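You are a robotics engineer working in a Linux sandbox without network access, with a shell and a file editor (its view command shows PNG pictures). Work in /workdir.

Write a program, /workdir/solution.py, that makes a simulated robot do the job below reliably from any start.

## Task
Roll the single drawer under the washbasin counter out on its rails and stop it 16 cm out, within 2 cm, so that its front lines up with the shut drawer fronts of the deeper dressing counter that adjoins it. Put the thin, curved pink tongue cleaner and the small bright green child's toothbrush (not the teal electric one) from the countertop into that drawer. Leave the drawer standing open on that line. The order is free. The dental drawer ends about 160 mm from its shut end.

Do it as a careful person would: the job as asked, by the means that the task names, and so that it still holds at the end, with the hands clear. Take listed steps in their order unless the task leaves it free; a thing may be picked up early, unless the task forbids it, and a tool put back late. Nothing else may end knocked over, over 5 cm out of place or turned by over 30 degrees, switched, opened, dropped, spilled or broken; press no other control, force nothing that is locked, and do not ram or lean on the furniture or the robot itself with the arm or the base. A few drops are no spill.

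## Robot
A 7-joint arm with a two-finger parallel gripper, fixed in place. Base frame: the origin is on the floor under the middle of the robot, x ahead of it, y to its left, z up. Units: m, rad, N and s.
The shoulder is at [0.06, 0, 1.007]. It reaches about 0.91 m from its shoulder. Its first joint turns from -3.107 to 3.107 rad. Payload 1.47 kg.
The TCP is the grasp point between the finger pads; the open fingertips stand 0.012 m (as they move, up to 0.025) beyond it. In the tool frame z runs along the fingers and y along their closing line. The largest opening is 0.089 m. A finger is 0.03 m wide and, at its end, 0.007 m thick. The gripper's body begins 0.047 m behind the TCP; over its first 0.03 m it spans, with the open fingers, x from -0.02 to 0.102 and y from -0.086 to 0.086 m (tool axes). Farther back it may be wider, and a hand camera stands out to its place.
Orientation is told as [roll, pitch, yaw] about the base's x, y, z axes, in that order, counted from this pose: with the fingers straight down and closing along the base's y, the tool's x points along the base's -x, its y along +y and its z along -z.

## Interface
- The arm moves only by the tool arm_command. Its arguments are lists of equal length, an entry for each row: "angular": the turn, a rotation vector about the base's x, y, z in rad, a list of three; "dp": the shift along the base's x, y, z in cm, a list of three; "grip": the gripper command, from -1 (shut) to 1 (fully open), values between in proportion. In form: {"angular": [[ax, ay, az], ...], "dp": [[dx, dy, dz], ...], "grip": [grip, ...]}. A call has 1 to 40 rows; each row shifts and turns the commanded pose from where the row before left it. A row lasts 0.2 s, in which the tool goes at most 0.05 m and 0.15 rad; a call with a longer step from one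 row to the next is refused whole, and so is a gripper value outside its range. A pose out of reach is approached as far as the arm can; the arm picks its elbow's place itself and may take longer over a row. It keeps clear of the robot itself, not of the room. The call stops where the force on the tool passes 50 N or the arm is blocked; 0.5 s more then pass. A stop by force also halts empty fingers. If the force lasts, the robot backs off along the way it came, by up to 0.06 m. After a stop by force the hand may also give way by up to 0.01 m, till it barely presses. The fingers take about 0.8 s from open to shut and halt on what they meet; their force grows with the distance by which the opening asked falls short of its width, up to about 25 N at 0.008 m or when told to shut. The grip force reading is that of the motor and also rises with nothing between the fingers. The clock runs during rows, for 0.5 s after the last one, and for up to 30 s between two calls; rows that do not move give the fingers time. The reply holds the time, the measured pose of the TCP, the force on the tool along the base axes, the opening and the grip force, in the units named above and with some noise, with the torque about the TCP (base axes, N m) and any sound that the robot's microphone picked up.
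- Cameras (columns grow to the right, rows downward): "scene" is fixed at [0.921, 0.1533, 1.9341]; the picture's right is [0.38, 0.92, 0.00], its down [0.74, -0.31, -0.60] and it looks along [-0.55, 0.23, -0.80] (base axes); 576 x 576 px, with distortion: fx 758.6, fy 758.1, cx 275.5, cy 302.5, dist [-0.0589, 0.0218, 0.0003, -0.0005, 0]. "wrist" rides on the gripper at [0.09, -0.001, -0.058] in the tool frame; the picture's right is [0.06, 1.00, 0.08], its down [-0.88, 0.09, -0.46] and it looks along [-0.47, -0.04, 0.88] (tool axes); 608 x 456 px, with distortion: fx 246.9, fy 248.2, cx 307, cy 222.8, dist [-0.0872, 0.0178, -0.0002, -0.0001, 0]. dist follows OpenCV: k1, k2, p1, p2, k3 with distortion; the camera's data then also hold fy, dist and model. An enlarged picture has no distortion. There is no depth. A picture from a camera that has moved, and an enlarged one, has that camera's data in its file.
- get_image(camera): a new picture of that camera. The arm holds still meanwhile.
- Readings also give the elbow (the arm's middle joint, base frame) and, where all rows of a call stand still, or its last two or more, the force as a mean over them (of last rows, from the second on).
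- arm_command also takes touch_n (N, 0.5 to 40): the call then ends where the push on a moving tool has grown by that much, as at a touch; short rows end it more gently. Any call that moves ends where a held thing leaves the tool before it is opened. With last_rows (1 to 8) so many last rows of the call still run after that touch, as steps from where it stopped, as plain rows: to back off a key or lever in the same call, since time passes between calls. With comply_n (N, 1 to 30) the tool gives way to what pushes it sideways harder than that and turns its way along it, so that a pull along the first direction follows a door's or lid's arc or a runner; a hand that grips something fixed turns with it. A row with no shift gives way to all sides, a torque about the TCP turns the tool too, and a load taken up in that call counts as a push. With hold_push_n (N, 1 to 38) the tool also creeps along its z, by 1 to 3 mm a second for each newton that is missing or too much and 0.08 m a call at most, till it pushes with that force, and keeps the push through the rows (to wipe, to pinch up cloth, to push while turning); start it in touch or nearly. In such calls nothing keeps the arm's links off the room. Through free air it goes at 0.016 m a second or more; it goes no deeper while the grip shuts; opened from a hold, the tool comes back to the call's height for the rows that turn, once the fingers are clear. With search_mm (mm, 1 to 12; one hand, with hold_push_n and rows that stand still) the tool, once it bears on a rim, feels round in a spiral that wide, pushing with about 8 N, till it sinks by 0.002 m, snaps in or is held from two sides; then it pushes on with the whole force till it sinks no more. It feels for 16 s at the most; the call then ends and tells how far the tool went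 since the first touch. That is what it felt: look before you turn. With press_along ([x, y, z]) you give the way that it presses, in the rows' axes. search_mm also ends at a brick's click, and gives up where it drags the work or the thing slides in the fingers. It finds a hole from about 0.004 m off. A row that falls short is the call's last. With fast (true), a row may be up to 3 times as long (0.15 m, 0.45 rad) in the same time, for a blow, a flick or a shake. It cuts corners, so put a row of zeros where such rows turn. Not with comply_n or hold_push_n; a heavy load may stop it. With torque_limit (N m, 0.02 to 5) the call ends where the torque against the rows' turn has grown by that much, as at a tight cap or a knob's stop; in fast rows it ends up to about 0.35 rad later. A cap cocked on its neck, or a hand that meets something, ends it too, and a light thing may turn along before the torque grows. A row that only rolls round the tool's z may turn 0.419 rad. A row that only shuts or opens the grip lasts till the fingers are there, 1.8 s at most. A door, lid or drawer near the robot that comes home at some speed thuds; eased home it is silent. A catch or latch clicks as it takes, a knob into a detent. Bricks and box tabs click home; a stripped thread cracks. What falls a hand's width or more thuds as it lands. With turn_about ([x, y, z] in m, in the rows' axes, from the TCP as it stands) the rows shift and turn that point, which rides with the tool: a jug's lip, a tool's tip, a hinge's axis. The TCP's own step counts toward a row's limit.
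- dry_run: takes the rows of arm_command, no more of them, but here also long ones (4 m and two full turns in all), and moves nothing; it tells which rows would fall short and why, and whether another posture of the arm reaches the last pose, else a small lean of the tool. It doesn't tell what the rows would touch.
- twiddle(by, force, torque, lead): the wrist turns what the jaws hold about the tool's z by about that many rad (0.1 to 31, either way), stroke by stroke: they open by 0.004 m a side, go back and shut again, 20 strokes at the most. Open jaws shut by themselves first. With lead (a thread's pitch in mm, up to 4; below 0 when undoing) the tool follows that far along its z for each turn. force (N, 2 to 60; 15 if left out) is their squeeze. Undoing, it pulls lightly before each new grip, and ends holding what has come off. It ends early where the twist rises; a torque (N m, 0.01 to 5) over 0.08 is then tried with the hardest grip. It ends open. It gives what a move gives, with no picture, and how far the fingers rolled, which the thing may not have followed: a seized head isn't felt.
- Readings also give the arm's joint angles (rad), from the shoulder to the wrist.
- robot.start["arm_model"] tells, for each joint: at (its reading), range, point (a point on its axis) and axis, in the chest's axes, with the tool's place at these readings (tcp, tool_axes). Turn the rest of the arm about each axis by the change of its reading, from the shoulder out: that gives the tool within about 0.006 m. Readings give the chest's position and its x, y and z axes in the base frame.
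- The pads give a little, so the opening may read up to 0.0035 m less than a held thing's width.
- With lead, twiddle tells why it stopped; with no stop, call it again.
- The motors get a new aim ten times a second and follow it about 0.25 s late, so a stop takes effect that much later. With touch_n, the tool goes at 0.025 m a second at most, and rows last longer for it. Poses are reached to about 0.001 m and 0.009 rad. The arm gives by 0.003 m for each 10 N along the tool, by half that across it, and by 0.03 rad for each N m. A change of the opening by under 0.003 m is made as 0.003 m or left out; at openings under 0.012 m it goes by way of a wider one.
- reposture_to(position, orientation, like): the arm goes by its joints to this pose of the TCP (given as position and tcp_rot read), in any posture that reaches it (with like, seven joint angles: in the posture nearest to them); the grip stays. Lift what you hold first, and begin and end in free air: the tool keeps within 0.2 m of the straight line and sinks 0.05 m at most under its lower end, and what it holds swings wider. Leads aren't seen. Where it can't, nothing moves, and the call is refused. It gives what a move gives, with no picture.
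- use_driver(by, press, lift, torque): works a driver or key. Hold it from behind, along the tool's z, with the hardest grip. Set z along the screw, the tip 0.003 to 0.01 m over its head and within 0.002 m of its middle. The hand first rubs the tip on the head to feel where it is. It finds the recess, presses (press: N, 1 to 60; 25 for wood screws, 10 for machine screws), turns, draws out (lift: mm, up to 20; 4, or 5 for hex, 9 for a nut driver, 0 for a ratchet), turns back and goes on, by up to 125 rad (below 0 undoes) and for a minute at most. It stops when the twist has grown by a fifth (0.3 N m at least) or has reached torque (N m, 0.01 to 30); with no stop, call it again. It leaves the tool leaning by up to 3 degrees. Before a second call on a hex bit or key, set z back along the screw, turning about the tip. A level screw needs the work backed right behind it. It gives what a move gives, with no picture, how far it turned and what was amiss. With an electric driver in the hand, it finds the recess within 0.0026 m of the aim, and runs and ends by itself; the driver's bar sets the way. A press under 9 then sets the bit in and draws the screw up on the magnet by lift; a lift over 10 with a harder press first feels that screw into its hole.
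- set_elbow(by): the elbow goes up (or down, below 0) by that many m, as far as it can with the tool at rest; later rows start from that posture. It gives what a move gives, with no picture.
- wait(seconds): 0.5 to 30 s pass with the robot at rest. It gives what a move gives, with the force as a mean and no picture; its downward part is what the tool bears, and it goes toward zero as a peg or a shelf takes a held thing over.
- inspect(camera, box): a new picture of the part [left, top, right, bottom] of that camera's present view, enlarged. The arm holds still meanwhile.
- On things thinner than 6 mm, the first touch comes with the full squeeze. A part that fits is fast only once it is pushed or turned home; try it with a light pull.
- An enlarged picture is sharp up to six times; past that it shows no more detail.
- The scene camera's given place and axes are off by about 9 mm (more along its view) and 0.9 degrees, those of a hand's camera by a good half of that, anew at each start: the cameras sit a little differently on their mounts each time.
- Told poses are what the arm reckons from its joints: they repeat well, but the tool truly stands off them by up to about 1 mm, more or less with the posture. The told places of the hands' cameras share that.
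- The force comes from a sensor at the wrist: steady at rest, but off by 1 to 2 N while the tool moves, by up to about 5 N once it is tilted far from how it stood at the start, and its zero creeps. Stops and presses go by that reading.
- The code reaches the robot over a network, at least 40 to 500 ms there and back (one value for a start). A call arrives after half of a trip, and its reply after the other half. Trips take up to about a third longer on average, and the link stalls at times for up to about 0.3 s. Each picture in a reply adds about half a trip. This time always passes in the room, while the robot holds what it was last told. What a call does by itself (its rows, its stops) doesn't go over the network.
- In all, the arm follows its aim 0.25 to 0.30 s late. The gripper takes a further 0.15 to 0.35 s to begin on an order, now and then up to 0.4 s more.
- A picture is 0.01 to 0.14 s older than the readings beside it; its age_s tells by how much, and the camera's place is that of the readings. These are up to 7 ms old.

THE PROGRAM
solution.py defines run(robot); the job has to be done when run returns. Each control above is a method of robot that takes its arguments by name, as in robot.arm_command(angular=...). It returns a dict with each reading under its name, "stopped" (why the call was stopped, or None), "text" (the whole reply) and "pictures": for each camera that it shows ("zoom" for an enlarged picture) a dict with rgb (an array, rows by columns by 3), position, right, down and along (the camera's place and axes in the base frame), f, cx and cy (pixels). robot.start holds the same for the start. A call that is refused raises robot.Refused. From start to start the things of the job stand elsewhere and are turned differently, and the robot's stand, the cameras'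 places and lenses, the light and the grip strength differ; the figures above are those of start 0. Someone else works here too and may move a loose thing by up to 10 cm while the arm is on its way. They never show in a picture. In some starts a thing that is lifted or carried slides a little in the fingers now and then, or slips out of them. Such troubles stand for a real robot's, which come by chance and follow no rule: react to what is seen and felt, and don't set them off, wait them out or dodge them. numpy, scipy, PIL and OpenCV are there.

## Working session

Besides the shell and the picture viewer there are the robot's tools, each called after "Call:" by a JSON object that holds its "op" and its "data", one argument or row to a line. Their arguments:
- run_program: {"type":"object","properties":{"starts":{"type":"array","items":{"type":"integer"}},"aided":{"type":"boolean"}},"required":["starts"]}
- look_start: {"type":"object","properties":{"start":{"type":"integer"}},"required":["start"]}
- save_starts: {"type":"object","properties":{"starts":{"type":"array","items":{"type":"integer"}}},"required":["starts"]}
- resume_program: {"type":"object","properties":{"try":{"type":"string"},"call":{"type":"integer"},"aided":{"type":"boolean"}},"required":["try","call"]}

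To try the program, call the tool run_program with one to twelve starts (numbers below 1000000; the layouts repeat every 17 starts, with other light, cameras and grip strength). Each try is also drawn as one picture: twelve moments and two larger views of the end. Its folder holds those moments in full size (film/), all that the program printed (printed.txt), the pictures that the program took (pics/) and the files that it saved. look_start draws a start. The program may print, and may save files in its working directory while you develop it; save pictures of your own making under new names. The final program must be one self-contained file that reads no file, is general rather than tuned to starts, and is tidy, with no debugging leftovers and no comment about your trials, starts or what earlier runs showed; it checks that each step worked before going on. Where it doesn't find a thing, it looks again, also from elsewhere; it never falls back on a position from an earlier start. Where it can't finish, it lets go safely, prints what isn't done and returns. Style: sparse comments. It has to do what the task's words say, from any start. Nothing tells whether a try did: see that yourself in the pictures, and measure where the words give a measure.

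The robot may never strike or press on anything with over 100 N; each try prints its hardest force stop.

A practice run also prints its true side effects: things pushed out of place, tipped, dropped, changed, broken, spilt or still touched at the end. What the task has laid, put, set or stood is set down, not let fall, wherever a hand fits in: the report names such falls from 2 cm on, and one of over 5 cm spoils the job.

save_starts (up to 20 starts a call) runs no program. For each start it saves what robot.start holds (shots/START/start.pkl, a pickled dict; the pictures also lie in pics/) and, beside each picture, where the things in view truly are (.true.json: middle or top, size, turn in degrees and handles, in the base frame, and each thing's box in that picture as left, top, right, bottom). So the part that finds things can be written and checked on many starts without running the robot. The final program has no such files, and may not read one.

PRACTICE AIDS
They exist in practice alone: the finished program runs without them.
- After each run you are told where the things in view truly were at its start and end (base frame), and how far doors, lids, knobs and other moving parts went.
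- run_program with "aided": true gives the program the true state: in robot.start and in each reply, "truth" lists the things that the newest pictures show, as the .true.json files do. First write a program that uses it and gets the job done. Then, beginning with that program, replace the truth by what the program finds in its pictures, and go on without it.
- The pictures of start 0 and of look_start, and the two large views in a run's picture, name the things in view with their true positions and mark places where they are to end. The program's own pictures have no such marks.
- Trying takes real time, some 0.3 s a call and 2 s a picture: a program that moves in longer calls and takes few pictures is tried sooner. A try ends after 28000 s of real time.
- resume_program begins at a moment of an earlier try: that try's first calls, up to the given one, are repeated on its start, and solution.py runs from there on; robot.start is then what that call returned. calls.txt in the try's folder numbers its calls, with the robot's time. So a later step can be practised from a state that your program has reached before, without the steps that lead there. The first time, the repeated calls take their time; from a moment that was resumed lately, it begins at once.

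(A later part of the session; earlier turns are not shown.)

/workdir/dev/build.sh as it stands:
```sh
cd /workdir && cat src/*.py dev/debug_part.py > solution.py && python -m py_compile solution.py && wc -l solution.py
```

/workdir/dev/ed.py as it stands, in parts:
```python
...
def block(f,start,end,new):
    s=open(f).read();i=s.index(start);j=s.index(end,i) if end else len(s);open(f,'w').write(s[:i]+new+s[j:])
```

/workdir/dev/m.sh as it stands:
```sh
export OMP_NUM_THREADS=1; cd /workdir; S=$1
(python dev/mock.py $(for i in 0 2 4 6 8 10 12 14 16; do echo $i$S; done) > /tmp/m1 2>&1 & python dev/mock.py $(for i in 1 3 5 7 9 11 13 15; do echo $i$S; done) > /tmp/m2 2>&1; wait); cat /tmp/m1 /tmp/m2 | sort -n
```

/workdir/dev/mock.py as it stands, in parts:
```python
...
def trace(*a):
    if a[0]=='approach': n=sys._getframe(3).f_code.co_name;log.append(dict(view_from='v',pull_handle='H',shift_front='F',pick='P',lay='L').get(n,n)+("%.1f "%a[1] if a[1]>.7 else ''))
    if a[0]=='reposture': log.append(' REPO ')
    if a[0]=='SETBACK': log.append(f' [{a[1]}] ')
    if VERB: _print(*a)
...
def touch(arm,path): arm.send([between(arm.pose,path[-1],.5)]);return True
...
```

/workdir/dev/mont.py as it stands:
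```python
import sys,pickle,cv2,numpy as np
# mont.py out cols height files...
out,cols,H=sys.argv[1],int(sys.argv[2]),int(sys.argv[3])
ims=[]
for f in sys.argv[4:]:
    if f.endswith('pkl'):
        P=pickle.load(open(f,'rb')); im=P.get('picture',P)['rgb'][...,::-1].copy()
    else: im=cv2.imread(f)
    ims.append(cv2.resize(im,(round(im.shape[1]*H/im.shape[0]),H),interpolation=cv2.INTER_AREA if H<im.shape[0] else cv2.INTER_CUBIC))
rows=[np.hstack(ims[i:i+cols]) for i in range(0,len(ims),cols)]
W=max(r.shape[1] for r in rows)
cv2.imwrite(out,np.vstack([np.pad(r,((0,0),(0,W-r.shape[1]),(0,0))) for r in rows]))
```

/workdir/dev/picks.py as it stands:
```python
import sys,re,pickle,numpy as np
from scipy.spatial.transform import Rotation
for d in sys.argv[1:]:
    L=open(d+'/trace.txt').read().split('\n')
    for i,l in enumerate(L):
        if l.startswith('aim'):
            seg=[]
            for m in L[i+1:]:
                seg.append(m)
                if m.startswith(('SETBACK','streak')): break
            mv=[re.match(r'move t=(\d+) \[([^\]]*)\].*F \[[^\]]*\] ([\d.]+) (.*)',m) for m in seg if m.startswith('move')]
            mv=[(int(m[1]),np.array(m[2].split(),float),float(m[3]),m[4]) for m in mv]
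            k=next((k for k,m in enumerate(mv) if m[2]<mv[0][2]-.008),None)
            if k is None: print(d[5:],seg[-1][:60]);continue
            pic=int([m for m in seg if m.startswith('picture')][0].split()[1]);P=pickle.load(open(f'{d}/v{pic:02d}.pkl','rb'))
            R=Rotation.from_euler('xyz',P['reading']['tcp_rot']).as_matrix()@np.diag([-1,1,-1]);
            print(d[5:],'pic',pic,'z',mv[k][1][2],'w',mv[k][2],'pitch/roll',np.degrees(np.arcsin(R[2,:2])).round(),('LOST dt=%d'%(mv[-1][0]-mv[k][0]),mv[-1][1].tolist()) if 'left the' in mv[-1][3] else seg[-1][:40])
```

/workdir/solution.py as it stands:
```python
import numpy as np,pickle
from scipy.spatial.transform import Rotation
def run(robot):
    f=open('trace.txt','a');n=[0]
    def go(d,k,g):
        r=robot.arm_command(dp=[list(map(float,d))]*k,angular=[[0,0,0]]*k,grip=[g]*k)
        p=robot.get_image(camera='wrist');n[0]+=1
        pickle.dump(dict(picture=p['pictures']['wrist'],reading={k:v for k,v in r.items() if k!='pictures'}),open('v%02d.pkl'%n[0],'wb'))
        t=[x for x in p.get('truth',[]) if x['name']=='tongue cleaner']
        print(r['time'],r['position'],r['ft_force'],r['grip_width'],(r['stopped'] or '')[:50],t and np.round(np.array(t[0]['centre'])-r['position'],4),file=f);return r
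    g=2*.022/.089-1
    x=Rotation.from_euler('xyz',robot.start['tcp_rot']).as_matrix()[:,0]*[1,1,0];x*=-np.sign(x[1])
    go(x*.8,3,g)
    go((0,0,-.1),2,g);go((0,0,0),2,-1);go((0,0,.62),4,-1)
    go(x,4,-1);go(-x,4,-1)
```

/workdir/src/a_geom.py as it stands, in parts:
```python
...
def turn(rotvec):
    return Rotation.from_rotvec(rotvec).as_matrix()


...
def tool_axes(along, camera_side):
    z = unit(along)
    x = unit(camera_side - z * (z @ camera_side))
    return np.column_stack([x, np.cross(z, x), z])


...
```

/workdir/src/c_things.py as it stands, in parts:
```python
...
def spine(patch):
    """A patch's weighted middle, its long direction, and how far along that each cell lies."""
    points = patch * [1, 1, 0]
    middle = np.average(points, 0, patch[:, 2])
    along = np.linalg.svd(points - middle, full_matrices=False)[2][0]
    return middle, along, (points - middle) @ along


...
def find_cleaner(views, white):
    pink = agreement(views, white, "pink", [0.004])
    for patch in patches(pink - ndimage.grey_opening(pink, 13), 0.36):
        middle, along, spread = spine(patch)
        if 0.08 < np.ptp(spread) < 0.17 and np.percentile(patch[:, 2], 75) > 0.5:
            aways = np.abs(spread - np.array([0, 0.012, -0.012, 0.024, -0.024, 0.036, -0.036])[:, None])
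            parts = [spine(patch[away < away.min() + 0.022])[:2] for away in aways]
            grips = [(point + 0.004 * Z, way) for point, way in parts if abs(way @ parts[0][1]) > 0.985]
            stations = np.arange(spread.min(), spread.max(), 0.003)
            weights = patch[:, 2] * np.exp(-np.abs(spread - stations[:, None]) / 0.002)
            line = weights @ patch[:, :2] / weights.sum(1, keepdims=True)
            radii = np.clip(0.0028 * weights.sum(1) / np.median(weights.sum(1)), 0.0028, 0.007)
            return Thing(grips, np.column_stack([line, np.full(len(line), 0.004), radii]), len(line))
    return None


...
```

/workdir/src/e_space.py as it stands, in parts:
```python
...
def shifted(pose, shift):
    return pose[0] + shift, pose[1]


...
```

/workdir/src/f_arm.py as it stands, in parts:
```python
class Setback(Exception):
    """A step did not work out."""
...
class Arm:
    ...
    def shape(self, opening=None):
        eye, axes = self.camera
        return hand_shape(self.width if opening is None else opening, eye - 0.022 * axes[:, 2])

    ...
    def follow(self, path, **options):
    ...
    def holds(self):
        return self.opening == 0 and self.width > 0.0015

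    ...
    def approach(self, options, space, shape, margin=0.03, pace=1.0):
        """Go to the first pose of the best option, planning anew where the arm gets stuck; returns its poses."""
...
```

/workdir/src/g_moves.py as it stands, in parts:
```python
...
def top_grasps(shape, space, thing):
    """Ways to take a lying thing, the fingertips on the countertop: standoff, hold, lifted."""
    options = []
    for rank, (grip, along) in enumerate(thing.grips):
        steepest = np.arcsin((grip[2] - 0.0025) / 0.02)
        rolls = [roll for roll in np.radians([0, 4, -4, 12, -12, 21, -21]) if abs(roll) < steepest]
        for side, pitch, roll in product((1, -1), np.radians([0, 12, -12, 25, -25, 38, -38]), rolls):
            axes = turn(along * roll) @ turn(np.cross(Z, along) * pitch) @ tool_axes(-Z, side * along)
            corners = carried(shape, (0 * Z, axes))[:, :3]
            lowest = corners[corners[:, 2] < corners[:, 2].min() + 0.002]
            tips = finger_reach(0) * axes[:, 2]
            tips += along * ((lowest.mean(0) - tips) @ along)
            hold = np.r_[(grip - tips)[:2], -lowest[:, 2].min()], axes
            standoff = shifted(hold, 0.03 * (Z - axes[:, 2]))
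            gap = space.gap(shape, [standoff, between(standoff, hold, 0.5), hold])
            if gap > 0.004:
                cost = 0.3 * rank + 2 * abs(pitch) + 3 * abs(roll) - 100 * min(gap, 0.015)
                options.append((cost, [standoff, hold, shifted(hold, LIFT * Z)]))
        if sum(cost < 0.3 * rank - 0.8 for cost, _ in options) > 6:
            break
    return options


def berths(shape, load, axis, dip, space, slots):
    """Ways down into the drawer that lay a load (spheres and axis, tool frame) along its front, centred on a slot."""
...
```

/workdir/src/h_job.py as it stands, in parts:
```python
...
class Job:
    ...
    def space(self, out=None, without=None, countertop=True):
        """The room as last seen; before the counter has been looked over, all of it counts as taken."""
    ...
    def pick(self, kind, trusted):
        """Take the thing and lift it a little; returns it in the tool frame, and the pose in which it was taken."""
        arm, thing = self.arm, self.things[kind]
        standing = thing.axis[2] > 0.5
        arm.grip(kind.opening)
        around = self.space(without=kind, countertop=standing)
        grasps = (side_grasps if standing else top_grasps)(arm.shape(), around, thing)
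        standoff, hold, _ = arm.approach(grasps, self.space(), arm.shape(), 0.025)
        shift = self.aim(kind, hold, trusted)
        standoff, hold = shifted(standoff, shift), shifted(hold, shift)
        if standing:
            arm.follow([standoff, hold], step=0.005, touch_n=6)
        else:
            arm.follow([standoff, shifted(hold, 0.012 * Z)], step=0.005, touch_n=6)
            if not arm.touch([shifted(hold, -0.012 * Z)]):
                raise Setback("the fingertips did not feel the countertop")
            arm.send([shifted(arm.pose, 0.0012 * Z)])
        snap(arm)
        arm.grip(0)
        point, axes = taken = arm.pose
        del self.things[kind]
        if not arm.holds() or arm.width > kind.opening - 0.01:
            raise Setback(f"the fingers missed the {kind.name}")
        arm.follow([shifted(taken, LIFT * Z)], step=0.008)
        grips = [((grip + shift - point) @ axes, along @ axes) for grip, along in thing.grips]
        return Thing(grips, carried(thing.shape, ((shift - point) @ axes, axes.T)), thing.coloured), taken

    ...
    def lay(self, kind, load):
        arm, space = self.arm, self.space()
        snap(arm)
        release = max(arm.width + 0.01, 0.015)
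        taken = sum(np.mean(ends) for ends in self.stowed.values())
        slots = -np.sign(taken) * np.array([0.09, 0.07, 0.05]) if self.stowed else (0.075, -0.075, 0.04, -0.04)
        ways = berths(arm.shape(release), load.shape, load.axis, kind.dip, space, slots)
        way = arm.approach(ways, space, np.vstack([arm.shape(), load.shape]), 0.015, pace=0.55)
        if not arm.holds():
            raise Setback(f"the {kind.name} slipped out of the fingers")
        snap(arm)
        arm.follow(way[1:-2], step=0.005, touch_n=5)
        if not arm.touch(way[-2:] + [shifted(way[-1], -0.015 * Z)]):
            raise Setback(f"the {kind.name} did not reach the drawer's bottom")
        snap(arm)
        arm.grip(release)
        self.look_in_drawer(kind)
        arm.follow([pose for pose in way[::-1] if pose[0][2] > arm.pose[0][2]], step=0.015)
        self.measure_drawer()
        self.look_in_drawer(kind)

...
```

View /workdir/my/a.png

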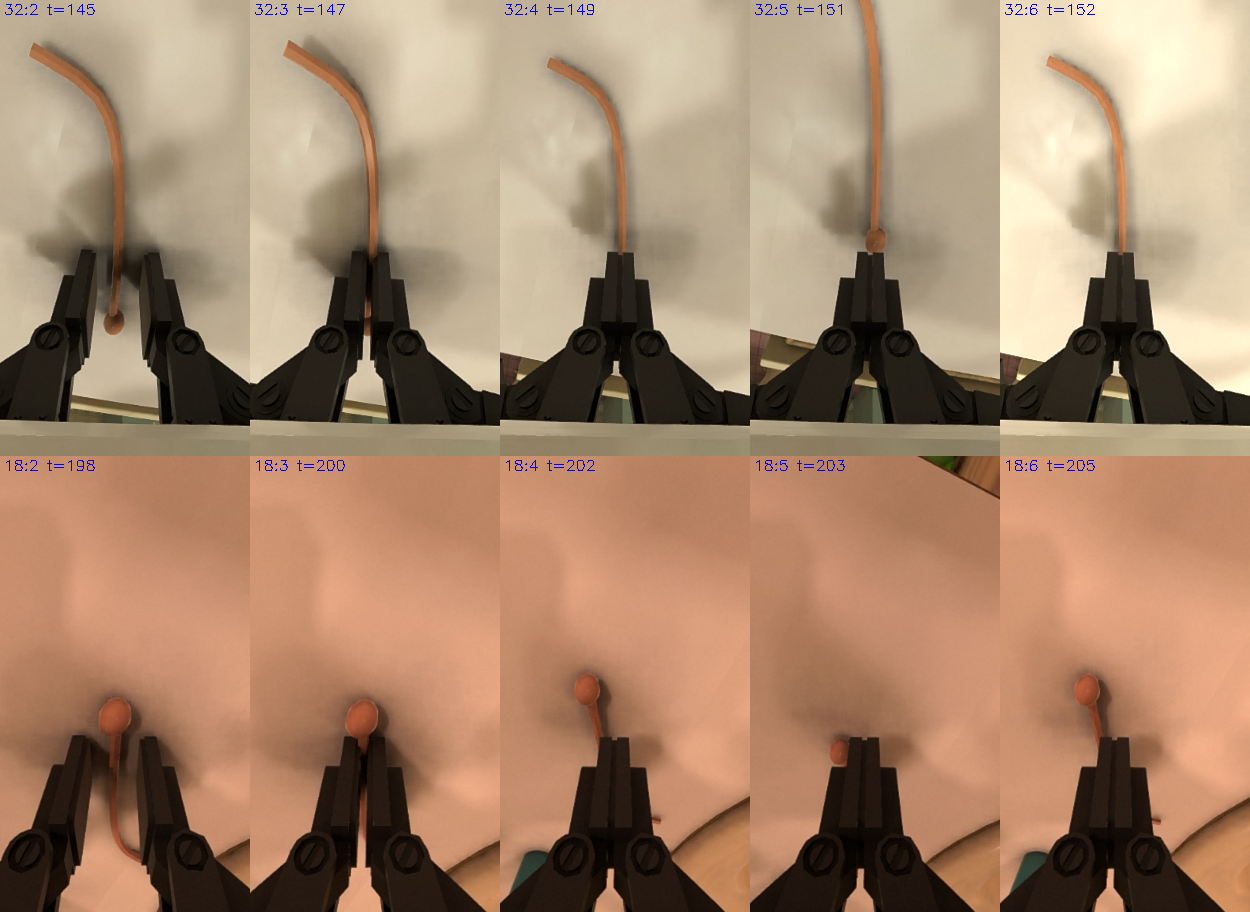

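```bash
cd /workdir && cat > dev/moved.py <<'E'
from common import *
for d in sys.argv[1:]:
    last={};out=[];held=False
    for f in sorted(glob.glob(d+'/v*.pkl')):
        P=pickle.load(open(f,'rb'));r=P['reading']
        for k,t in P['truth'].items():
            if 'centre' not in t or k=='toothbrush' or t['centre'][2]<.78: continue
            c=np.array(t['centre'])
            if k in last and np.linalg.norm(c-last[k])>.008 and not(k in('child toothbrush','tongue cleaner') and r['grip_width']<.02): out.append((k[:8],f[-6:-4],round(r['time']),int(1e3*np.linalg.norm(c-last[k]))))
            last[k]=c
    if out: print(d[5:],out)
E
python dev/moved.py runs/01[1235]_start*; python - <<'E'
import sys;sys.path.insert(0,'dev');from ed import *
f='src/c_things.py'
block(f,'            aways = ','            stations = ','''            def part(offset):
                away = np.abs(spread - offset)
                point, way, _ = spine(patch[away < away.min() + 0.02])
                return point + 0.004 * Z, way

            # The rod stands highest off the countertop near the knob, which is at its straighter end.
            to_knob = max((1, -1), key=lambda sign: abs(part(0.04 * sign)[1] @ part(0)[1]))
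            grips = [part(to_knob * offset) for offset in (0.012, 0.021, 0.0, -0.012, -0.024)]
''')
f='src/g_moves.py'
sub(f,'''np.radians([0, 12, -12, 25, -25, 38, -38]), rolls):
            axes = turn(along * roll) @ turn(np.cross(Z, along) * pitch) @ tool_axes(-Z, side * along)''','''np.radians([0, 12, -12, 25, -25, 38, -31, 48]), rolls):
            axes = turn(along * roll) @ tool_axes(-Z, side * along) @ turn(Y * pitch)''')
sub(f,'+ 3 * abs(roll) -','+ 1.2 * abs(roll) / steepest -')
f='src/h_job.py'
sub(f,'shifted(arm.pose, 0.0012 * Z)','shifted(arm.pose, 0.0002 * Z)')
block(f,'        ways = berths(','        if not arm.touch(way','''        dips = kind.dip + np.array([0, 0.25, -0.25])
        ways = next(filter(None, (berths(arm.shape(release), load.shape, load.axis, dip, space, slots) for dip in dips)), [])
        laden = np.vstack([arm.shape(), load.shape])
        way = arm.approach(ways, space, laden, 0.015, pace=0.55)
        if not arm.holds():
            raise Setback(f"the {kind.name} slipped out of the fingers")
        trace("berth gap", space.gap(laden, way[:-2]))
        roomy = space.gap(laden, way[:-2]) > 0.011
        arm.follow(way[1:-2], **dict(step=0.014) if roomy else dict(step=0.005, touch_n=5))
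''')
E
grep -A9 "^aim" runs/015_start29/trace.txt | tail -9 | cut -c1-150; python - <<'E'
import pickle,glob
import re
for r in (29,31,34,35):
    L=open(f'/workdir/runs/015_start{r}/trace.txt').read()
    print([m for m in re.findall(r'(\[[^\]]*\]) off [\d.]+ q \[[^\]]*\] F (\[[^\]]*\]) [\d.]+ stopped in row \d+: the force',L)])
E
```

```text
move t=161 [-0.168  0.174  0.036] off 1.1 q [ 0.71  0.76  0.6   1.48 -0.47  1.04 -0.35] F [ 1. -0.  0.] 0.0216  
move t=164 [-0.168  0.175  0.024] off 12.0 q [ 0.72  0.78  0.59  1.48 -0.48  1.03 -0.34] F [ 0. -0.  1.] 0.0216 stopped in row 10: the force on the to
move t=164 [-0.168  0.175  0.026] off 0.2 q [ 0.72  0.78  0.59  1.48 -0.48  1.03 -0.34] F [ 0. -0.  0.] 0.0216  
picture 22
move t=166 [-0.168  0.175  0.026] off 0.1 q [ 0.72  0.78  0.59  1.48 -0.48  1.03 -0.34] F [ 0. -0.  0.] 0.0044  
move t=168 [-0.168  0.175  0.051] off 0.6 q [ 0.71  0.74  0.61  1.46 -0.46  1.08 -0.35] F [ 0. -0. -0.] 0.0044  
picture 23
dry 12 every row is in reach
approach 0.0551 14 4
[('[-0.038 -0.052 -0.13 ]', '[ 0. -0.  0.]'), ('[-0.168  0.175  0.024]', '[ 0. -0.  1.]'), ('[ 0.095 -0.05  -0.119]', '[ 0. -0.  1.]')]
[('[-0.04  -0.05  -0.127]', '[-1.  0.  1.]'), ('[-0.171  0.177  0.026]', '[-0. -0.  0.]'), ('[ 0.092 -0.053 -0.12 ]', '[-1.  0.  0.]')]
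[('[ 0.041 -0.05  -0.105]', '[0. 0. 1.]'), ('[-0.169  0.174  0.024]', '[ 0. -1.  1.]'), ('[-0.098 -0.06  -0.13 ]', '[ 0. -1.  1.]')]
[('[-0.038 -0.052 -0.136]', '[ 0.  0. -0.]'), ('[-0.17   0.174  0.024]', '[-0. -0.  0.]'), ('[ 0.085 -0.061 -0.12 ]', '[-0. -0.  2.]')]
```

```bash
cd /workdir && sed -i '/0.0002 \* Z/d' src/h_job.py && bash dev/m.sh | cut -c1-90 && bash dev/m.sh :1 | cut -c1-130 && bash dev/build.sh; grep -n streak runs/015_start28/trace.txt; ls runs/015_start28/v*.pkl | tail -1; grep -B3 "streak pink" runs/015_start28/trace.txt | grep picture
```

```text
0 ok  vvvvvHvvvvPLx-11 vvvvPLx9 vFv 6s
1 ok  vvvvvH1.7 v0.8 vvvPL1.1 x-11 vvvvPLx9 vFv 9s
2 ok  vvvvvHvvvvPLx11 vvvvPL0.7 x-9 vFv 5s
3 ok  vvvvvHvvvvPLx-11 vvvvPLx9 vFv 6s
4 ok  vvvvvHvvvvPLx11 vvvvPLx-9 vFv 5s
5 ok  vvvvvH2.0 vFvvvvPLx11 vvvvPLx-9 vFv 9s
6 ok  vvvvvHvvvvPL0.7 x-11 vvvvPLx9 vFv 5s
7 ok  vvvvvHvvvvPLx-11 vvvvPLx9 vFv 6s
8 ok  vvvvvHvvvvPLx-11 vvvvPLx9 vFv 5s
9 ok  vvvvvHvvvvPLx-11 vvvvPLx9 vFv 6s
10 ok  vvvvvHvvvvPLx11 vvvvPLx-9 vFv 5s
11 ok  vvvvvH0.7 vvvvPLx11 vvvvPLx-9 vFv 5s
12 ok  vvvvvHvvvvPLx-11 vvvvPLx9 vFv 6s
13 ok  vvvvv REPO H1.5 vFvvvvPLx11 vvvvPLx-9 vFv 7s
14 ok  vvvvvHvvvvPLx-11 vvvvPLx9 vFv 6s
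15 ok  vvvvvHvvvvPL0.9 x-11 vvvvPLx9 vFv 6s
16 ok  vvvv1.1 vH1.1 vFvvvvPLx11 vvvvPLx-9 vFv 7s
0:1 ok  vvvvvHvvvvPLx-11 vvvvPLx9 vFv 6s
1:1 ok  vvvvvH1.7 v0.8 vvvPL1.5 x-11 vvvvPLx9 vFv 10s
2:1 ok  vvvvvHvvvvPLx-11 vvvvPLx9 vFv 6s
3:1 ok  vvvvvHvvvvPLx11 vvvvPLx-9 vFv 6s
4:1 ok  vvvvvHvvvvPLx11 vvvvPLx-9 vFv 6s
5:1 ok  vvvvvH2.0 vFvvvvP1.0 Lx-11 vvvvPLx9 vFv 10s
6:1 ok  vvvvvHvvvvPLx-11 vvvvPLx9 vFv 6s
7:1 ok  vvvvvHvvvvPLx-11 vvvvPLx9 vFv 6s
8:1 ok  vvvvvHvvvvPLx-11 vvvvPLx9 vFv 5s
9:1 ok  vvvvvHvvvvPLx-11 vvvvPLx9 vFv 6s
10:1 ok  vvvvvHvvvvPLx11 vvvvP0.9 Lx-9 vFv 5s
11:1 ok  vvvvvH0.7 vvvvPLx11 vvvvPLx-9 vFv 5s
12:1 ok  vvvvvHvvvvPLx11 vvvvPLx-9 vFv 5s
13:1 ok  vvvvv REPO H1.5 vFvvvvPLx11 vvvvPLx-9 vFv 8s
14:1 ok  vvvvvHvvvvPLx-11 vvvvPLx9 vFv 6s
15:1 ok  vvvvvHvvvvPL0.9 x-11 vvvvPLx9 vFv 6s
16:1 FAIL  vvvv1.1 vH1.1 vFvvvv [the arm finds no clear way] vvv [the arm finds no clear way] vvv [the arm finds no clear way] vvv
1378 solution.py
98:streak green 0.107
190:streak pink 0.056
234:streak pink 0.058
runs/015_start28/v44.pkl
picture 34
picture 43
```

```bash
cd /workdir && python dev/mont.py my/a.png 3 340 runs/015_start28/v34.pkl runs/015_start28/v44.pkl $(for r in 20 32 34 31; do ls runs/015_start$r/v*.pkl | tail -1; done)
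```

```text
(no output)
```

View /workdir/my/a.png

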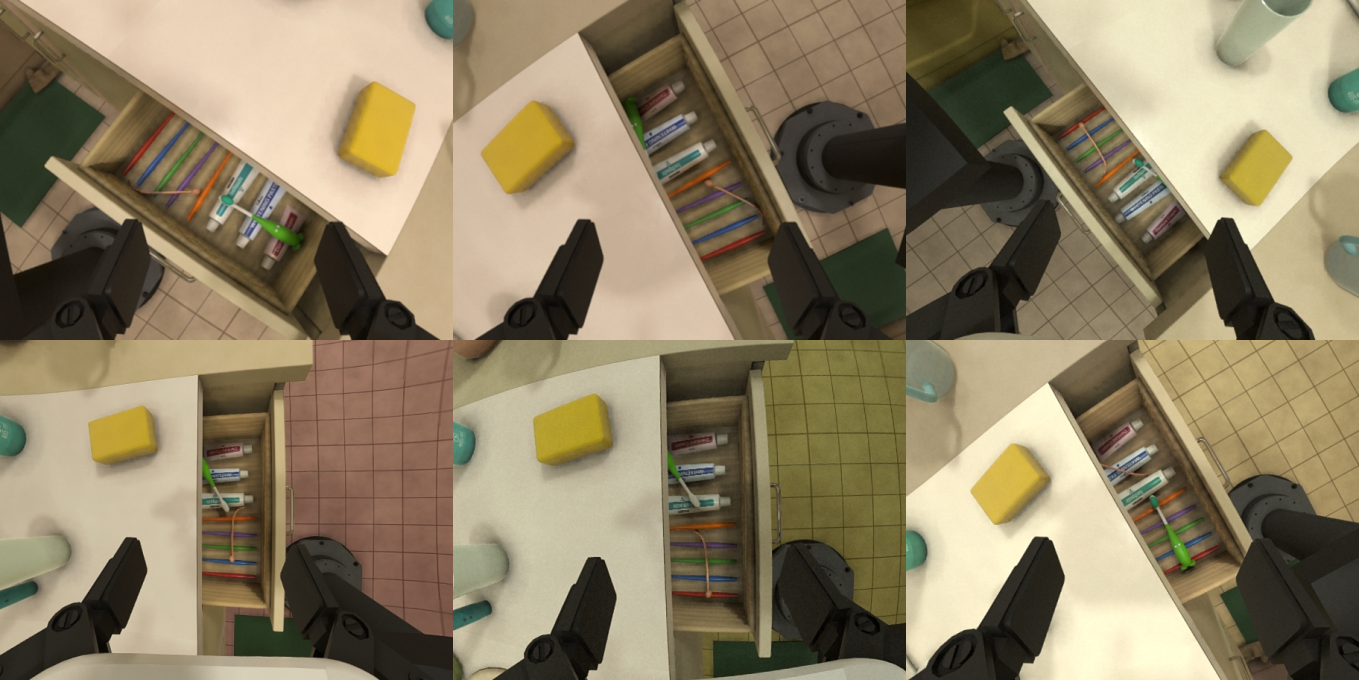

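Call:
{"op": "run_program", "data": {
  "starts": [109,103,113,118,115,106,110,111]
}}

```text
start 109: the program ran to its end; ended at 218 s after 114 calls; force stops 0; side effects: none; picture: runs/020_start109/film.png
truly, at the start (base frame, m): dental drawer middle [0.454, 0.598, 0.659], slid to 0.0 (shut 0.0, open 0.374); tongue cleaner middle [0.27, 0.597, 0.805], turned -153.0 degrees; child toothbrush middle [0.49, 0.692, 0.882], turned 134.0 degrees
truly, at the end (base frame, m): dental drawer middle [0.437, 0.439, 0.659], slid to 0.1596 (shut 0.0, open 0.374); tongue cleaner middle [0.523, 0.369, 0.651], turned -93.0 degrees; child toothbrush middle [0.353, 0.386, 0.65], turned 171.0 degrees; sponge middle [0.56, 0.504, 0.815]; rinsing cup middle [0.375, 0.615, 0.844], turned 43.0 degrees; toothpaste tube middle [0.454, 0.388, 0.645], turned -5.0 degrees; toothbrush middle [0.376, 0.397, 0.638], turned -9.0 degrees; toothbrush middle [0.409, 0.393, 0.638], turned -4.0 degrees; toothbrush middle [0.343, 0.401, 0.638], turned -8.0 degrees; toothbrush middle [0.31, 0.404, 0.638], turned -9.0 degrees; whitening paste tube middle [0.515, 0.385, 0.645], turned -6.0 degrees; toothbrush middle [0.275, 0.407, 0.638], turned -8.0 degrees; denture cream tube middle [0.572, 0.354, 0.644], turned -6.0 degrees; toothbrush head middle [0.323, 0.731, 0.983], turned -6.0 degrees; electric toothbrush middle [0.323, 0.731, 0.872], turned -6.0 degrees; measuring jug middle [0.772, 0.517, 0.859], turned -176.0 degrees
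truly, parts that move: dental drawer slides from 0 (shut) to 374 (open) mm: 0 at the start, 0 to 175.8 on the way, 159.6 at the end; green hand soap pump slides from 0 (shut) to 13 (open) mm: -0 at the start, -0 to -0 on the way, -0 at the end; teal toothbrush button slides from 0 (shut) to 2 (open) mm: -0 at the start, -0 to -0 on the way, -0 at the end; outlet test button slides from 0 (shut) to 2 (open) mm: -0 at the start, -0 to -0 on the way, -0 at the end; outlet reset button slides from 0 (shut) to 2 (open) mm: -0 at the start, -0 to -0 on the way, -0 at the end; narrow cupboard door turns from 0 (shut) to 105 (open) degrees: 0 at the start, 0 to 0 on the way, 0 at the end; facial steamer switch turns from -11 (shut) to 11 (open) degrees: -11 at the start, -11 to -11 on the way, -11 at the end; right basin cupboard door turns from 0 (shut) to 105 (open) degrees: 0 at the start, 0 to 0 on the way, 0 at the end
Done: both things lie in the drawer, 16.0 cm out.

start 103: the program ran to its end; ended at 255 s after 139 calls; force stops 0; side effects: none; picture: runs/020_start103/film.png
truly, at the start (base frame, m): dental drawer middle [0.596, 0.361, 0.658], slid to 0.0 (shut 0.0, open 0.374); tongue cleaner middle [0.452, 0.476, 0.803], turned 168.0 degrees; child toothbrush middle [0.72, 0.409, 0.88], turned -53.0 degrees; sponge middle [0.619, 0.222, 0.813]
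truly, at the end (base frame, m): dental drawer middle [0.483, 0.249, 0.658], slid to 0.159 (shut 0.0, open 0.374); tongue cleaner middle [0.511, 0.137, 0.646], turned -128.0 degrees; child toothbrush middle [0.38, 0.255, 0.646], turned -135.0 degrees; sponge middle [0.619, 0.222, 0.813]; toothpaste tube middle [0.464, 0.198, 0.642], turned -44.0 degrees; whitening paste tube middle [0.506, 0.154, 0.641], turned -45.0 degrees; denture cream tube middle [0.534, 0.098, 0.642], turned -45.0 degrees; toothbrush middle [0.433, 0.231, 0.637], turned -43.0 degrees; rinsing cup middle [0.617, 0.394, 0.842], turned -77.0 degrees; toothbrush middle [0.407, 0.255, 0.637], turned -48.0 degrees; toothbrush middle [0.386, 0.278, 0.637], turned -47.0 degrees; toothbrush middle [0.362, 0.302, 0.637], turned -48.0 degrees; measuring jug middle [0.792, 0.098, 0.857], turned 145.0 degrees; toothbrush middle [0.34, 0.328, 0.637], turned -47.0 degrees; toothbrush head middle [0.578, 0.547, 0.981], turned -45.0 degrees; electric toothbrush middle [0.578, 0.547, 0.87], turned -45.0 degrees
truly, parts that move: dental drawer slides from 0 (shut) to 374 (open) mm: 0 at the start, 0 to 173.8 on the way, 159 at the end; teal toothbrush button slides from 0 (shut) to 2 (open) mm: -0 at the start, -0 to -0 on the way, -0 at the end; green hand soap pump slides from 0 (shut) to 13 (open) mm: -0 at the start, -0 to -0 on the way, -0 at the end; outlet test button slides from 0 (shut) to 2 (open) mm: -0 at the start, -0 to -0 on the way, -0 at the end; outlet reset button slides from 0 (shut) to 2 (open) mm: -0 at the start, -0 to -0 on the way, -0 at the end; narrow cupboard door turns from 0 (shut) to 105 (open) degrees: 0 at the start, 0 to 0 on the way, 0 at the end; cotton drawer slides from 0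 (shut) to 425 (open) mm: 0 at the start, 0 to 0 on the way, 0 at the end; facial steamer switch turns from -11 (shut) to 11 (open) degrees: -11 at the start, -11 to -11 on the way, -11 at the end
Done: both things lie in the drawer, 16.0 cm out.

start 113: the program ran to its end; ended at 225 s after 106 calls; force stops 0; side effects: none; picture: runs/020_start113/film.png
truly, at the start (base frame, m): dental drawer middle [0.703, 0.284, 0.652], slid to 0.0 (shut 0.0, open 0.374); tongue cleaner middle [0.572, 0.413, 0.797], turned 161.0 degrees; child toothbrush middle [0.799, 0.151, 0.874], turned -114.0 degrees; sponge middle [0.711, 0.143, 0.807]
truly, at the end (base frame, m): dental drawer middle [0.577, 0.183, 0.652], slid to 0.1613 (shut 0.0, open 0.374); tongue cleaner middle [0.601, 0.086, 0.629], turned 85.0 degrees; child toothbrush middle [0.474, 0.217, 0.641], turned -144.0 degrees; sponge middle [0.711, 0.143, 0.807]; rinsing cup middle [0.689, 0.387, 0.839], turned -2.0 degrees; toothbrush middle [0.525, 0.17, 0.631], turned -49.0 degrees; toothbrush middle [0.504, 0.197, 0.631], turned -54.0 degrees; toothpaste tube middle [0.554, 0.134, 0.636], turned -50.0 degrees; toothbrush middle [0.484, 0.222, 0.631], turned -53.0 degrees; toothbrush middle [0.462, 0.248, 0.631], turned -54.0 degrees; whitening paste tube middle [0.588, 0.088, 0.637], turned -52.0 degrees; toothbrush middle [0.44, 0.274, 0.631], turned -53.0 degrees; teal toothbrush button middle [0.694, 0.462, 0.907], slid to -0.0 (shut 0.0, open 0.002); toothbrush head middle [0.705, 0.471, 0.975], turned -51.0 degrees; denture cream tube middle [0.612, 0.027, 0.636], turned -51.0 degrees; electric toothbrush middle [0.705, 0.471, 0.864], turned -51.0 degrees
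truly, parts that move: dental drawer slides from 0 (shut) to 374 (open) mm: 0 at the start, 0 to 175.9 on the way, 161.3 at the end; teal toothbrush button slides from 0 (shut) to 2 (open) mm: -0 at the start, -0 to -0 on the way, -0 at the end; green hand soap pump slides from 0 (shut) to 13 (open) mm: -0 at the start, -0 to -0 on the way, -0 at the end; narrow cupboard door turns from 0 (shut) to 105 (open) degrees: 0 at the start, 0 to 0 on the way, 0 at the end; facial steamer switch turns from -11 (shut) to 11 (open) degrees: -11 at the start, -11 to -11 on the way, -11 at the end; fourth floss lid turns from 0 (shut) to 120 (open) degrees: -0 at the start, -0 to -0 on the way, -0 at the end; fifth floss lid turns from 0 (shut) to 120 (open) degrees: -0 at the start, -0 to -0 on the way, -0 at the end; third floss lid turns from 0 (shut) to 120 (open) degrees: -0 at the start, -0 to -0 on the way, -0 at the end
Done: both things lie in the drawer, 16.1 cm out.

start 118: the program ran to its end; ended at 254 s after 162 calls; force stops 0; side effects: none; picture: runs/020_start118/film.png
truly, at the start (base frame, m): dental drawer middle [0.359, 0.623, 0.651], slid to 0.0 (shut 0.0, open 0.374); tongue cleaner middle [0.225, 0.749, 0.797], turned 163.0 degrees; child toothbrush middle [0.493, 0.625, 0.874], turned -140.0 degrees
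truly, at the end (base frame, m): dental drawer middle [0.236, 0.519, 0.651], slid to 0.1613 (shut 0.0, open 0.374); tongue cleaner middle [0.104, 0.527, 0.635], turned 68.0 degrees; child toothbrush middle [0.283, 0.439, 0.638], turned 40.0 degrees; sponge middle [0.371, 0.482, 0.807]; toothpaste tube middle [0.214, 0.47, 0.637], turned -48.0 degrees; whitening paste tube middle [0.256, 0.426, 0.636], turned -49.0 degrees; rinsing cup middle [0.399, 0.655, 0.841], turned -54.0 degrees; toothbrush middle [0.185, 0.504, 0.63], turned -47.0 degrees; denture cream tube middle [0.274, 0.363, 0.636], turned -49.0 degrees; toothbrush middle [0.163, 0.53, 0.63], turned -52.0 degrees; toothbrush middle [0.142, 0.555, 0.63], turned -51.0 degrees; toothbrush middle [0.12, 0.581, 0.63], turned -52.0 degrees; measuring jug middle [0.534, 0.346, 0.851], turned 140.0 degrees; toothbrush middle [0.098, 0.606, 0.63], turned -51.0 degrees; teal toothbrush button middle [0.345, 0.801, 0.907], slid to -0.0 (shut 0.0, open 0.002); toothbrush head middle [0.356, 0.81, 0.975], turned -50.0 degrees
truly, parts that move: dental drawer slides from 0 (shut) to 374 (open) mm: 0 at the start, 0 to 175 on the way, 161.3 at the end; teal toothbrush button slides from 0 (shut) to 2 (open) mm: -0 at the start, -0 to -0 on the way, -0 at the end; green hand soap pump slides from 0 (shut) to 13 (open) mm: -0 at the start, -0 to -0 on the way, -0 at the end; outlet test button slides from 0 (shut) to 2 (open) mm: -0 at the start, -0 to -0 on the way, -0 at the end; outlet reset button slides from 0 (shut) to 2 (open) mm: -0 at the start, -0 to -0 on the way, -0 at the end; narrow cupboard door turns from 0 (shut) to 105 (open) degrees: 0 at the start, 0 to 0 on the way, 0 at the end; facial steamer switch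 turns from -11 (shut) to 11 (open) degrees: -11 at the start, -11 to -11 on the way, -11 at the end; cotton drawer slides from 0 (shut) to 425 (open) mm: 0 at the start, 0 to 0 on the way, 0 at the end
Done: both things lie in the drawer, 16.1 cm out.

start 115: the program ran to its end; ended at 227 s after 129 calls; force stops 0; side effects: child toothbrush was let fall 3 cm into its place; picture: runs/020_start115/film.png
truly, at the start (base frame, m): dental drawer middle [0.555, 0.514, 0.662], slid to 0.0 (shut 0.0, open 0.374); tongue cleaner middle [0.403, 0.619, 0.807], turned 172.0 degrees; child toothbrush middle [0.655, 0.342, 0.884], turned 37.0 degrees; sponge middle [0.588, 0.377, 0.817]; rinsing cup middle [0.528, 0.563, 0.845], turned -100.0 degrees; toothbrush head middle [0.523, 0.699, 0.986], turned -41.0 degrees; teal toothbrush button middle [0.514, 0.689, 0.917], slid to -0.0 (shut 0.0, open 0.002)
truly, at the end (base frame, m): dental drawer middle [0.449, 0.394, 0.662], slid to 0.1601 (shut 0.0, open 0.374); tongue cleaner middle [0.344, 0.36, 0.64], turned 57.0 degrees; child toothbrush middle [0.511, 0.327, 0.647], turned -139.0 degrees; sponge middle [0.588, 0.377, 0.817]; rinsing cup middle [0.528, 0.563, 0.845], turned -100.0 degrees; whitening paste tube middle [0.483, 0.305, 0.646], turned -40.0 degrees; toothpaste tube middle [0.436, 0.341, 0.646], turned -39.0 degrees; denture cream tube middle [0.511, 0.248, 0.646], turned -40.0 degrees; toothbrush middle [0.401, 0.372, 0.641], turned -39.0 degrees; toothbrush middle [0.375, 0.394, 0.641], turned -43.0 degrees; measuring jug middle [0.77, 0.267, 0.861], turned 149.0 degrees; toothbrush middle [0.351, 0.415, 0.641], turned -43.0 degrees; toothbrush middle [0.324, 0.439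, 0.641], turned -45.0 degrees; toothbrush middle [0.3, 0.46, 0.641], turned -43.0 degrees; toothbrush head middle [0.523, 0.699, 0.986], turned -41.0 degrees; mouthwash cap middle [0.767, 0.553, 0.979], turned -41.0 degrees
truly, parts that move: dental drawer slides from 0 (shut) to 374 (open) mm: 0 at the start, 0 to 174.6 on the way, 160.1 at the end; teal toothbrush button slides from 0 (shut) to 2 (open) mm: -0 at the start, -0 to -0 on the way, -0 at the end; green hand soap pump slides from 0 (shut) to 13 (open) mm: -0 at the start, -0 to -0 on the way, -0 at the end; outlet test button slides from 0 (shut) to 2 (open) mm: -0 at the start, -0 to -0 on the way, -0 at the end; outlet reset button slides from 0 (shut) to 2 (open) mm: -0 at the start, -0 to -0 on the way, -0 at the end; narrow cupboard door turns from 0 (shut) to 105 (open) degrees: 0 at the start, 0 to 0 on the way, 0 at the end; facial steamer switch turns from -11 (shut) to 11 (open) degrees: -11 at the start, -11 to -11 on the way, -11 at the end; cotton drawer slides from 0 (shut) to 425 (open) mm: 0 at the start, 0 to 0 on the way, 0 at the end
Done: both things lie in the drawer, 16.0 cm out.

start 106: the program ran to its end; ended at 243 s after 145 calls; force stops 0; side effects: none; picture: runs/020_start106/film.png
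truly, at the start (base frame, m): dental drawer middle [0.325, 0.71, 0.665], slid to 0.0 (shut 0.0, open 0.374); tongue cleaner middle [0.143, 0.682, 0.81], turned -145.0 degrees; child toothbrush middle [0.281, 0.621, 0.887], turned -78.0 degrees; sponge middle [0.443, 0.633, 0.82]; toothbrush head middle [0.176, 0.823, 0.989], turned 2.0 degrees; rinsing cup middle [0.281, 0.801, 0.85], turned -30.0 degrees; electric toothbrush middle [0.176, 0.823, 0.877], turned 2.0 degrees
truly, at the end (base frame, m): dental drawer middle [0.331, 0.549, 0.665], slid to 0.1611 (shut 0.0, open 0.374); tongue cleaner middle [0.245, 0.474, 0.65], turned 129.0 degrees; child toothbrush middle [0.406, 0.498, 0.666], turned 116.0 degrees; sponge middle [0.443, 0.633, 0.82]; toothbrush middle [0.277, 0.499, 0.644], turned 0.0 degrees; toothpaste tube middle [0.356, 0.502, 0.65], turned 4.0 degrees; toothbrush middle [0.311, 0.5, 0.644], turned 4.0 degrees; toothbrush middle [0.245, 0.501, 0.644], turned 0.0 degrees; toothbrush middle [0.211, 0.496, 0.644], turned 0.0 degrees; toothbrush middle [0.177, 0.495, 0.644], turned 1.0 degrees; whitening paste tube middle [0.416, 0.507, 0.65], turned 3.0 degrees; denture cream tube middle [0.477, 0.484, 0.649], turned 3.0 degrees; rinsing cup middle [0.281, 0.801, 0.85], turned -30.0 degrees; toothbrush head middle [0.176, 0.823, 0.989], turned 2.0 degrees; electric toothbrush middle [0.176, 0.823, 0.877], turned 2.0 degrees
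truly, parts that move: dental drawer slides from 0 (shut) to 374 (open) mm: 0 at the start, 0 to 175.7 on the way, 161.1 at the end; green hand soap pump slides from 0 (shut) to 13 (open) mm: -0 at the start, -0 to -0 on the way, -0 at the end; outlet test button slides from 0 (shut) to 2 (open) mm: -0 at the start, -0 to -0 on the way, -0 at the end; outlet reset button slides from 0 (shut) to 2 (open) mm: -0 at the start, -0 to -0 on the way, -0 at the end; teal toothbrush button slides from 0 (shut) to 2 (open) mm: -0 at the start, -0 to -0 on the way, -0 at the end; narrow cupboard door turns from 0 (shut) to 105 (open) degrees: 0 at the start, 0 to 0 on the way, 0 at the end; cotton drawer slides from 0 (shut) to 425 (open) mm: 0 at the start, 0 to 0 on the way, 0 at the end; sixth floss lid turns from 0 (shut) to 120 (open) degrees: -0 at the start, -0 to -0 on the way, -0 at the end
Setback: the move ended early (stopped in row 9: the held thing left the tool; the commanded pose is now the measured one).
Done: both things lie in the drawer, 16.2 cm out.

start 110: the program ran to its end; ended at 200 s after 110 calls; force stops 0; side effects: none; picture: runs/020_start110/film.png
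truly, at the start (base frame, m): dental drawer middle [0.417, 0.684, 0.665], slid to 0.0 (shut 0.0, open 0.374); tongue cleaner middle [0.233, 0.667, 0.811], turned -149.0 degrees; child toothbrush middle [0.417, 0.596, 0.888], turned -19.0 degrees
truly, at the end (base frame, m): dental drawer middle [0.413, 0.522, 0.665], slid to 0.1613 (shut 0.0, open 0.374); tongue cleaner middle [0.502, 0.484, 0.64], turned 130.0 degrees; child toothbrush middle [0.332, 0.463, 0.657], turned 175.0 degrees; sponge middle [0.53, 0.599, 0.821]; rinsing cup middle [0.332, 0.726, 0.854], turned 56.0 degrees; toothbrush middle [0.355, 0.475, 0.644], turned -4.0 degrees; toothbrush middle [0.39, 0.474, 0.644], turned 1.0 degrees; toothpaste tube middle [0.435, 0.473, 0.649], turned 0.0 degrees; toothbrush middle [0.323, 0.476, 0.644], turned -3.0 degrees; toothbrush middle [0.289, 0.477, 0.644], turned -4.0 degrees; toothbrush middle [0.255, 0.477, 0.644], turned -3.0 degrees; whitening paste tube middle [0.492, 0.47, 0.649], turned -3.0 degrees; teal toothbrush button middle [0.274, 0.792, 0.921], slid to -0.0 (shut 0.0, open 0.002); denture cream tube middle [0.555, 0.449, 0.65], turned -1.0 degrees; toothbrush head middle [0.275, 0.806, 0.989], turned -1.0 degrees; electric toothbrush middle [0.275, 0.806, 0.878], turned -1.0 degrees
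truly, parts that move: dental drawer slides from 0 (shut) to 374 (open) mm: 0 at the start, 0 to 175.6 on the way, 161.3 at the end; teal toothbrush button slides from 0 (shut) to 2 (open) mm: -0 at the start, -0 to -0 on the way, -0 at the end; green hand soap pump slides from 0 (shut) to 13 (open) mm: -0 at the start, -0 to -0 on the way, -0 at the end; narrow cupboard door turns from 0 (shut) to 105 (open) degrees: 0 at the start, 0 to 0 on the way, 0 at the end; outlet reset button slides from 0 (shut) to 2 (open) mm: -0 at the start, -0 to -0 on the way, -0 at the end; facial steamer switch turns from -11 (shut) to 11 (open) degrees: -11 at the start, -11 to -11 on the way, -11 at the end; fourth floss lid turns from 0 (shut) to 120 (open) degrees: -0 at the start, -0 to -0 on the way, -0 at the end; fifth floss lid turns from 0 (shut) to 120 (open) degrees: -0 at the start, -0 to -0 on the way, -0 at the end
Done: both things lie in the drawer, 16.2 cm out.

start 111: the program ran to its end; ended at 210 s after 120 calls; force stops 0; side effects: none; picture: runs/020_start111/film.png
truly, at the start (base frame, m): dental drawer middle [0.364, 0.691, 0.67], slid to 0.0 (shut 0.0, open 0.374); tongue cleaner middle [0.181, 0.672, 0.815], turned -148.0 degrees; child toothbrush middle [0.403, 0.521, 0.892], turned 27.0 degrees
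truly, at the end (base frame, m): dental drawer middle [0.362, 0.53, 0.67], slid to 0.1618 (shut 0.0, open 0.374); tongue cleaner middle [0.456, 0.492, 0.646], turned 127.0 degrees; child toothbrush middle [0.289, 0.47, 0.665], turned 178.0 degrees; sponge middle [0.478, 0.609, 0.825]; toothbrush middle [0.306, 0.482, 0.649], turned -3.0 degrees; toothpaste tube middle [0.385, 0.481, 0.654], turned 1.0 degrees; toothbrush middle [0.34, 0.481, 0.649], turned 2.0 degrees; toothbrush middle [0.273, 0.482, 0.649], turned -2.0 degrees; toothbrush middle [0.239, 0.482, 0.649], turned -3.0 degrees; whitening paste tube middle [0.443, 0.479, 0.655], turned -1.0 degrees; toothbrush middle [0.206, 0.483, 0.649], turned -2.0 degrees; denture cream tube middle [0.505, 0.458, 0.654], turned 0.0 degrees; rinsing cup middle [0.31, 0.79, 0.854], turned 48.0 degrees; teal toothbrush button middle [0.22, 0.798, 0.925], slid to -0.0 (shut 0.0, open 0.002); toothbrush head middle [0.22, 0.811, 0.994], turned -1.0 degrees; electric toothbrush middle [0.22, 0.811, 0.882], turned -1.0 degrees
truly, parts that move: dental drawer slides from 0 (shut) to 374 (open) mm: 0 at the start, 0 to 176.5 on the way, 161.8 at the end; teal toothbrush button slides from 0 (shut) to 2 (open) mm: -0 at the start, -0 to -0 on the way, -0 at the end; green hand soap pump slides from 0 (shut) to 13 (open) mm: -0 at the start, -0 to -0 on the way, -0 at the end; facial steamer switch turns from -11 (shut) to 11 (open) degrees: -11 at the start, -11 to -11 on the way, -11 at the end; narrow cupboard door turns from 0 (shut) to 105 (open) degrees: 0 at the start, 0 to 0 on the way, 0 at the end; fourth floss lid turns from 0 (shut) to 120 (open) degrees: -0 at the start, -0 to -0 on the way, -0 at the end; fifth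 floss lid turns from 0 (shut) to 120 (open) degrees: -0 at the start, -0 to -0 on the way, -0 at the end; third floss lid turns from 0 (shut) to 120 (open) degrees: -0 at the start, -0 to -0 on the way, -0 at the end
Done: both things lie in the drawer, 16.2 cm out.
```

```bash
cd /workdir; python dev/picks.py runs/020_start* | grep -v "z 0.11"; grep -h "berth gap" runs/020_start*/trace.txt | cut -c11- | xargs
```

```text
020_start103 pic 22 z 0.025 w 0.0043 pitch/roll [-0. -0.] streak pink 0.09
020_start106 pic 21 z 0.025 w 0.0044 pitch/roll [0. 0.] ('LOST dt=5', [-0.151, 0.104, 0.052])
020_start106 pic 28 z 0.025 w 0.0044 pitch/roll [0. 0.] streak pink 0.111
020_start109 pic 21 z 0.029 w 0.0044 pitch/roll [25. -0.] streak pink 0.136
020_start110 pic 21 z 0.024 w 0.0043 pitch/roll [0. 0.] streak pink 0.096
020_start111 pic 21 z 0.025 w 0.0044 pitch/roll [-0. -0.] streak pink 0.11
020_start113 pic 21 z 0.024 w 0.0043 pitch/roll [ 0. -0.] streak pink 0.096
020_start115 pic 22 z 0.025 w 0.0044 pitch/roll [-0. -0.] streak pink 0.137
020_start118 pic 22 z 0.025 w 0.0044 pitch/roll [12. -0.] streak pink 0.128
0.0083 0.0148 0.0083 0.0149 0.0083 0.0151 0.0083 0.0163 0.0083 0.0139 0.0083 0.014 0.0083 0.0148 0.0083 0.0148
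```

```bash
cd /workdir && for r in 115 118 106 109; do grep -A6 -m1 "berth gap" runs/020_start$r/trace.txt | cut -c1-150; done; python dev/mont.py my/a.png 3 340 runs/020_start115/v1[567].pkl runs/020_start118/v1[567].pkl
```

```text
berth gap 0.0083
move t=145 [ 0.039 -0.06  -0.085] off 1.5 q [ 1.74  0.74 -0.82  2.3  -0.49  0.38  2.3 ] F [-0.  0.  0.] 0.0081  
move t=149 [ 0.039 -0.053 -0.105] off 45.1 q [ 1.71  0.81 -0.77  2.24 -0.47  0.37  2.31] F [-0.  1.  0.] 0.0081 stopped in row 17: the force on the to
picture 15
move t=150 [ 0.039 -0.054 -0.105] off 1.7 q [ 1.7   0.8  -0.77  2.25 -0.46  0.36  2.31] F [ 0.  0. -0.] 0.0181  
picture 16
streak green 0.103
berth gap 0.0083
move t=159 [ 0.041 -0.066 -0.084] off 1.9 q [ 1.36  0.63  0.1   1.98 -0.53  0.99  2.72] F [-0. -1.  0.] 0.0096  
move t=164 [ 0.041 -0.058 -0.112] off 36.4 q [ 1.36  0.7   0.08  1.95 -0.55  0.93  2.73] F [-0. -0.  0.] 0.007 stopped in row 23: the force on the too
picture 15
move t=166 [ 0.041 -0.058 -0.112] off 0.2 q [ 1.36  0.7   0.08  1.95 -0.55  0.93  2.73] F [-0. -0.  1.] 0.02  
picture 16
streak green 0.103
berth gap 0.0083
move t=112 [ 0.043 -0.057 -0.083] off 1.5 q [ 0.86  0.61  0.1   2.06 -1.7   0.32  2.58] F [-1.  1. -0.] 0.0084  
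move t=118 [ 0.041 -0.046 -0.117] off 31.7 q [ 0.87  0.72  0.11  1.98 -1.78  0.34  2.67] F [-1.  0.  0.] 0.0084 stopped in row 27: the force on the to
picture 14
move t=120 [ 0.041 -0.047 -0.117] off 1.0 q [ 0.87  0.71  0.11  1.98 -1.78  0.34  2.68] F [-2.  0. -0.] 0.0192  
picture 15
streak green 0.109
berth gap 0.0083
move t=120 [-0.041 -0.058 -0.084] off 2.0 q [-0.07  0.83  0.73  1.99 -0.02  0.78 -2.52] F [-0.  0. -1.] 0.0096  
move t=127 [-0.043 -0.047 -0.124] off 23.7 q [ 0.01  0.92  0.66  1.94 -0.04  0.71 -2.52] F [-0.  0. -1.] 0.007 stopped in row 33: the force on the too
picture 14
move t=129 [-0.043 -0.047 -0.124] off 0.6 q [ 0.01  0.93  0.66  1.93 -0.05  0.72 -2.52] F [-0.  0. -1.] 0.02  
picture 15
streak green 0.117
```

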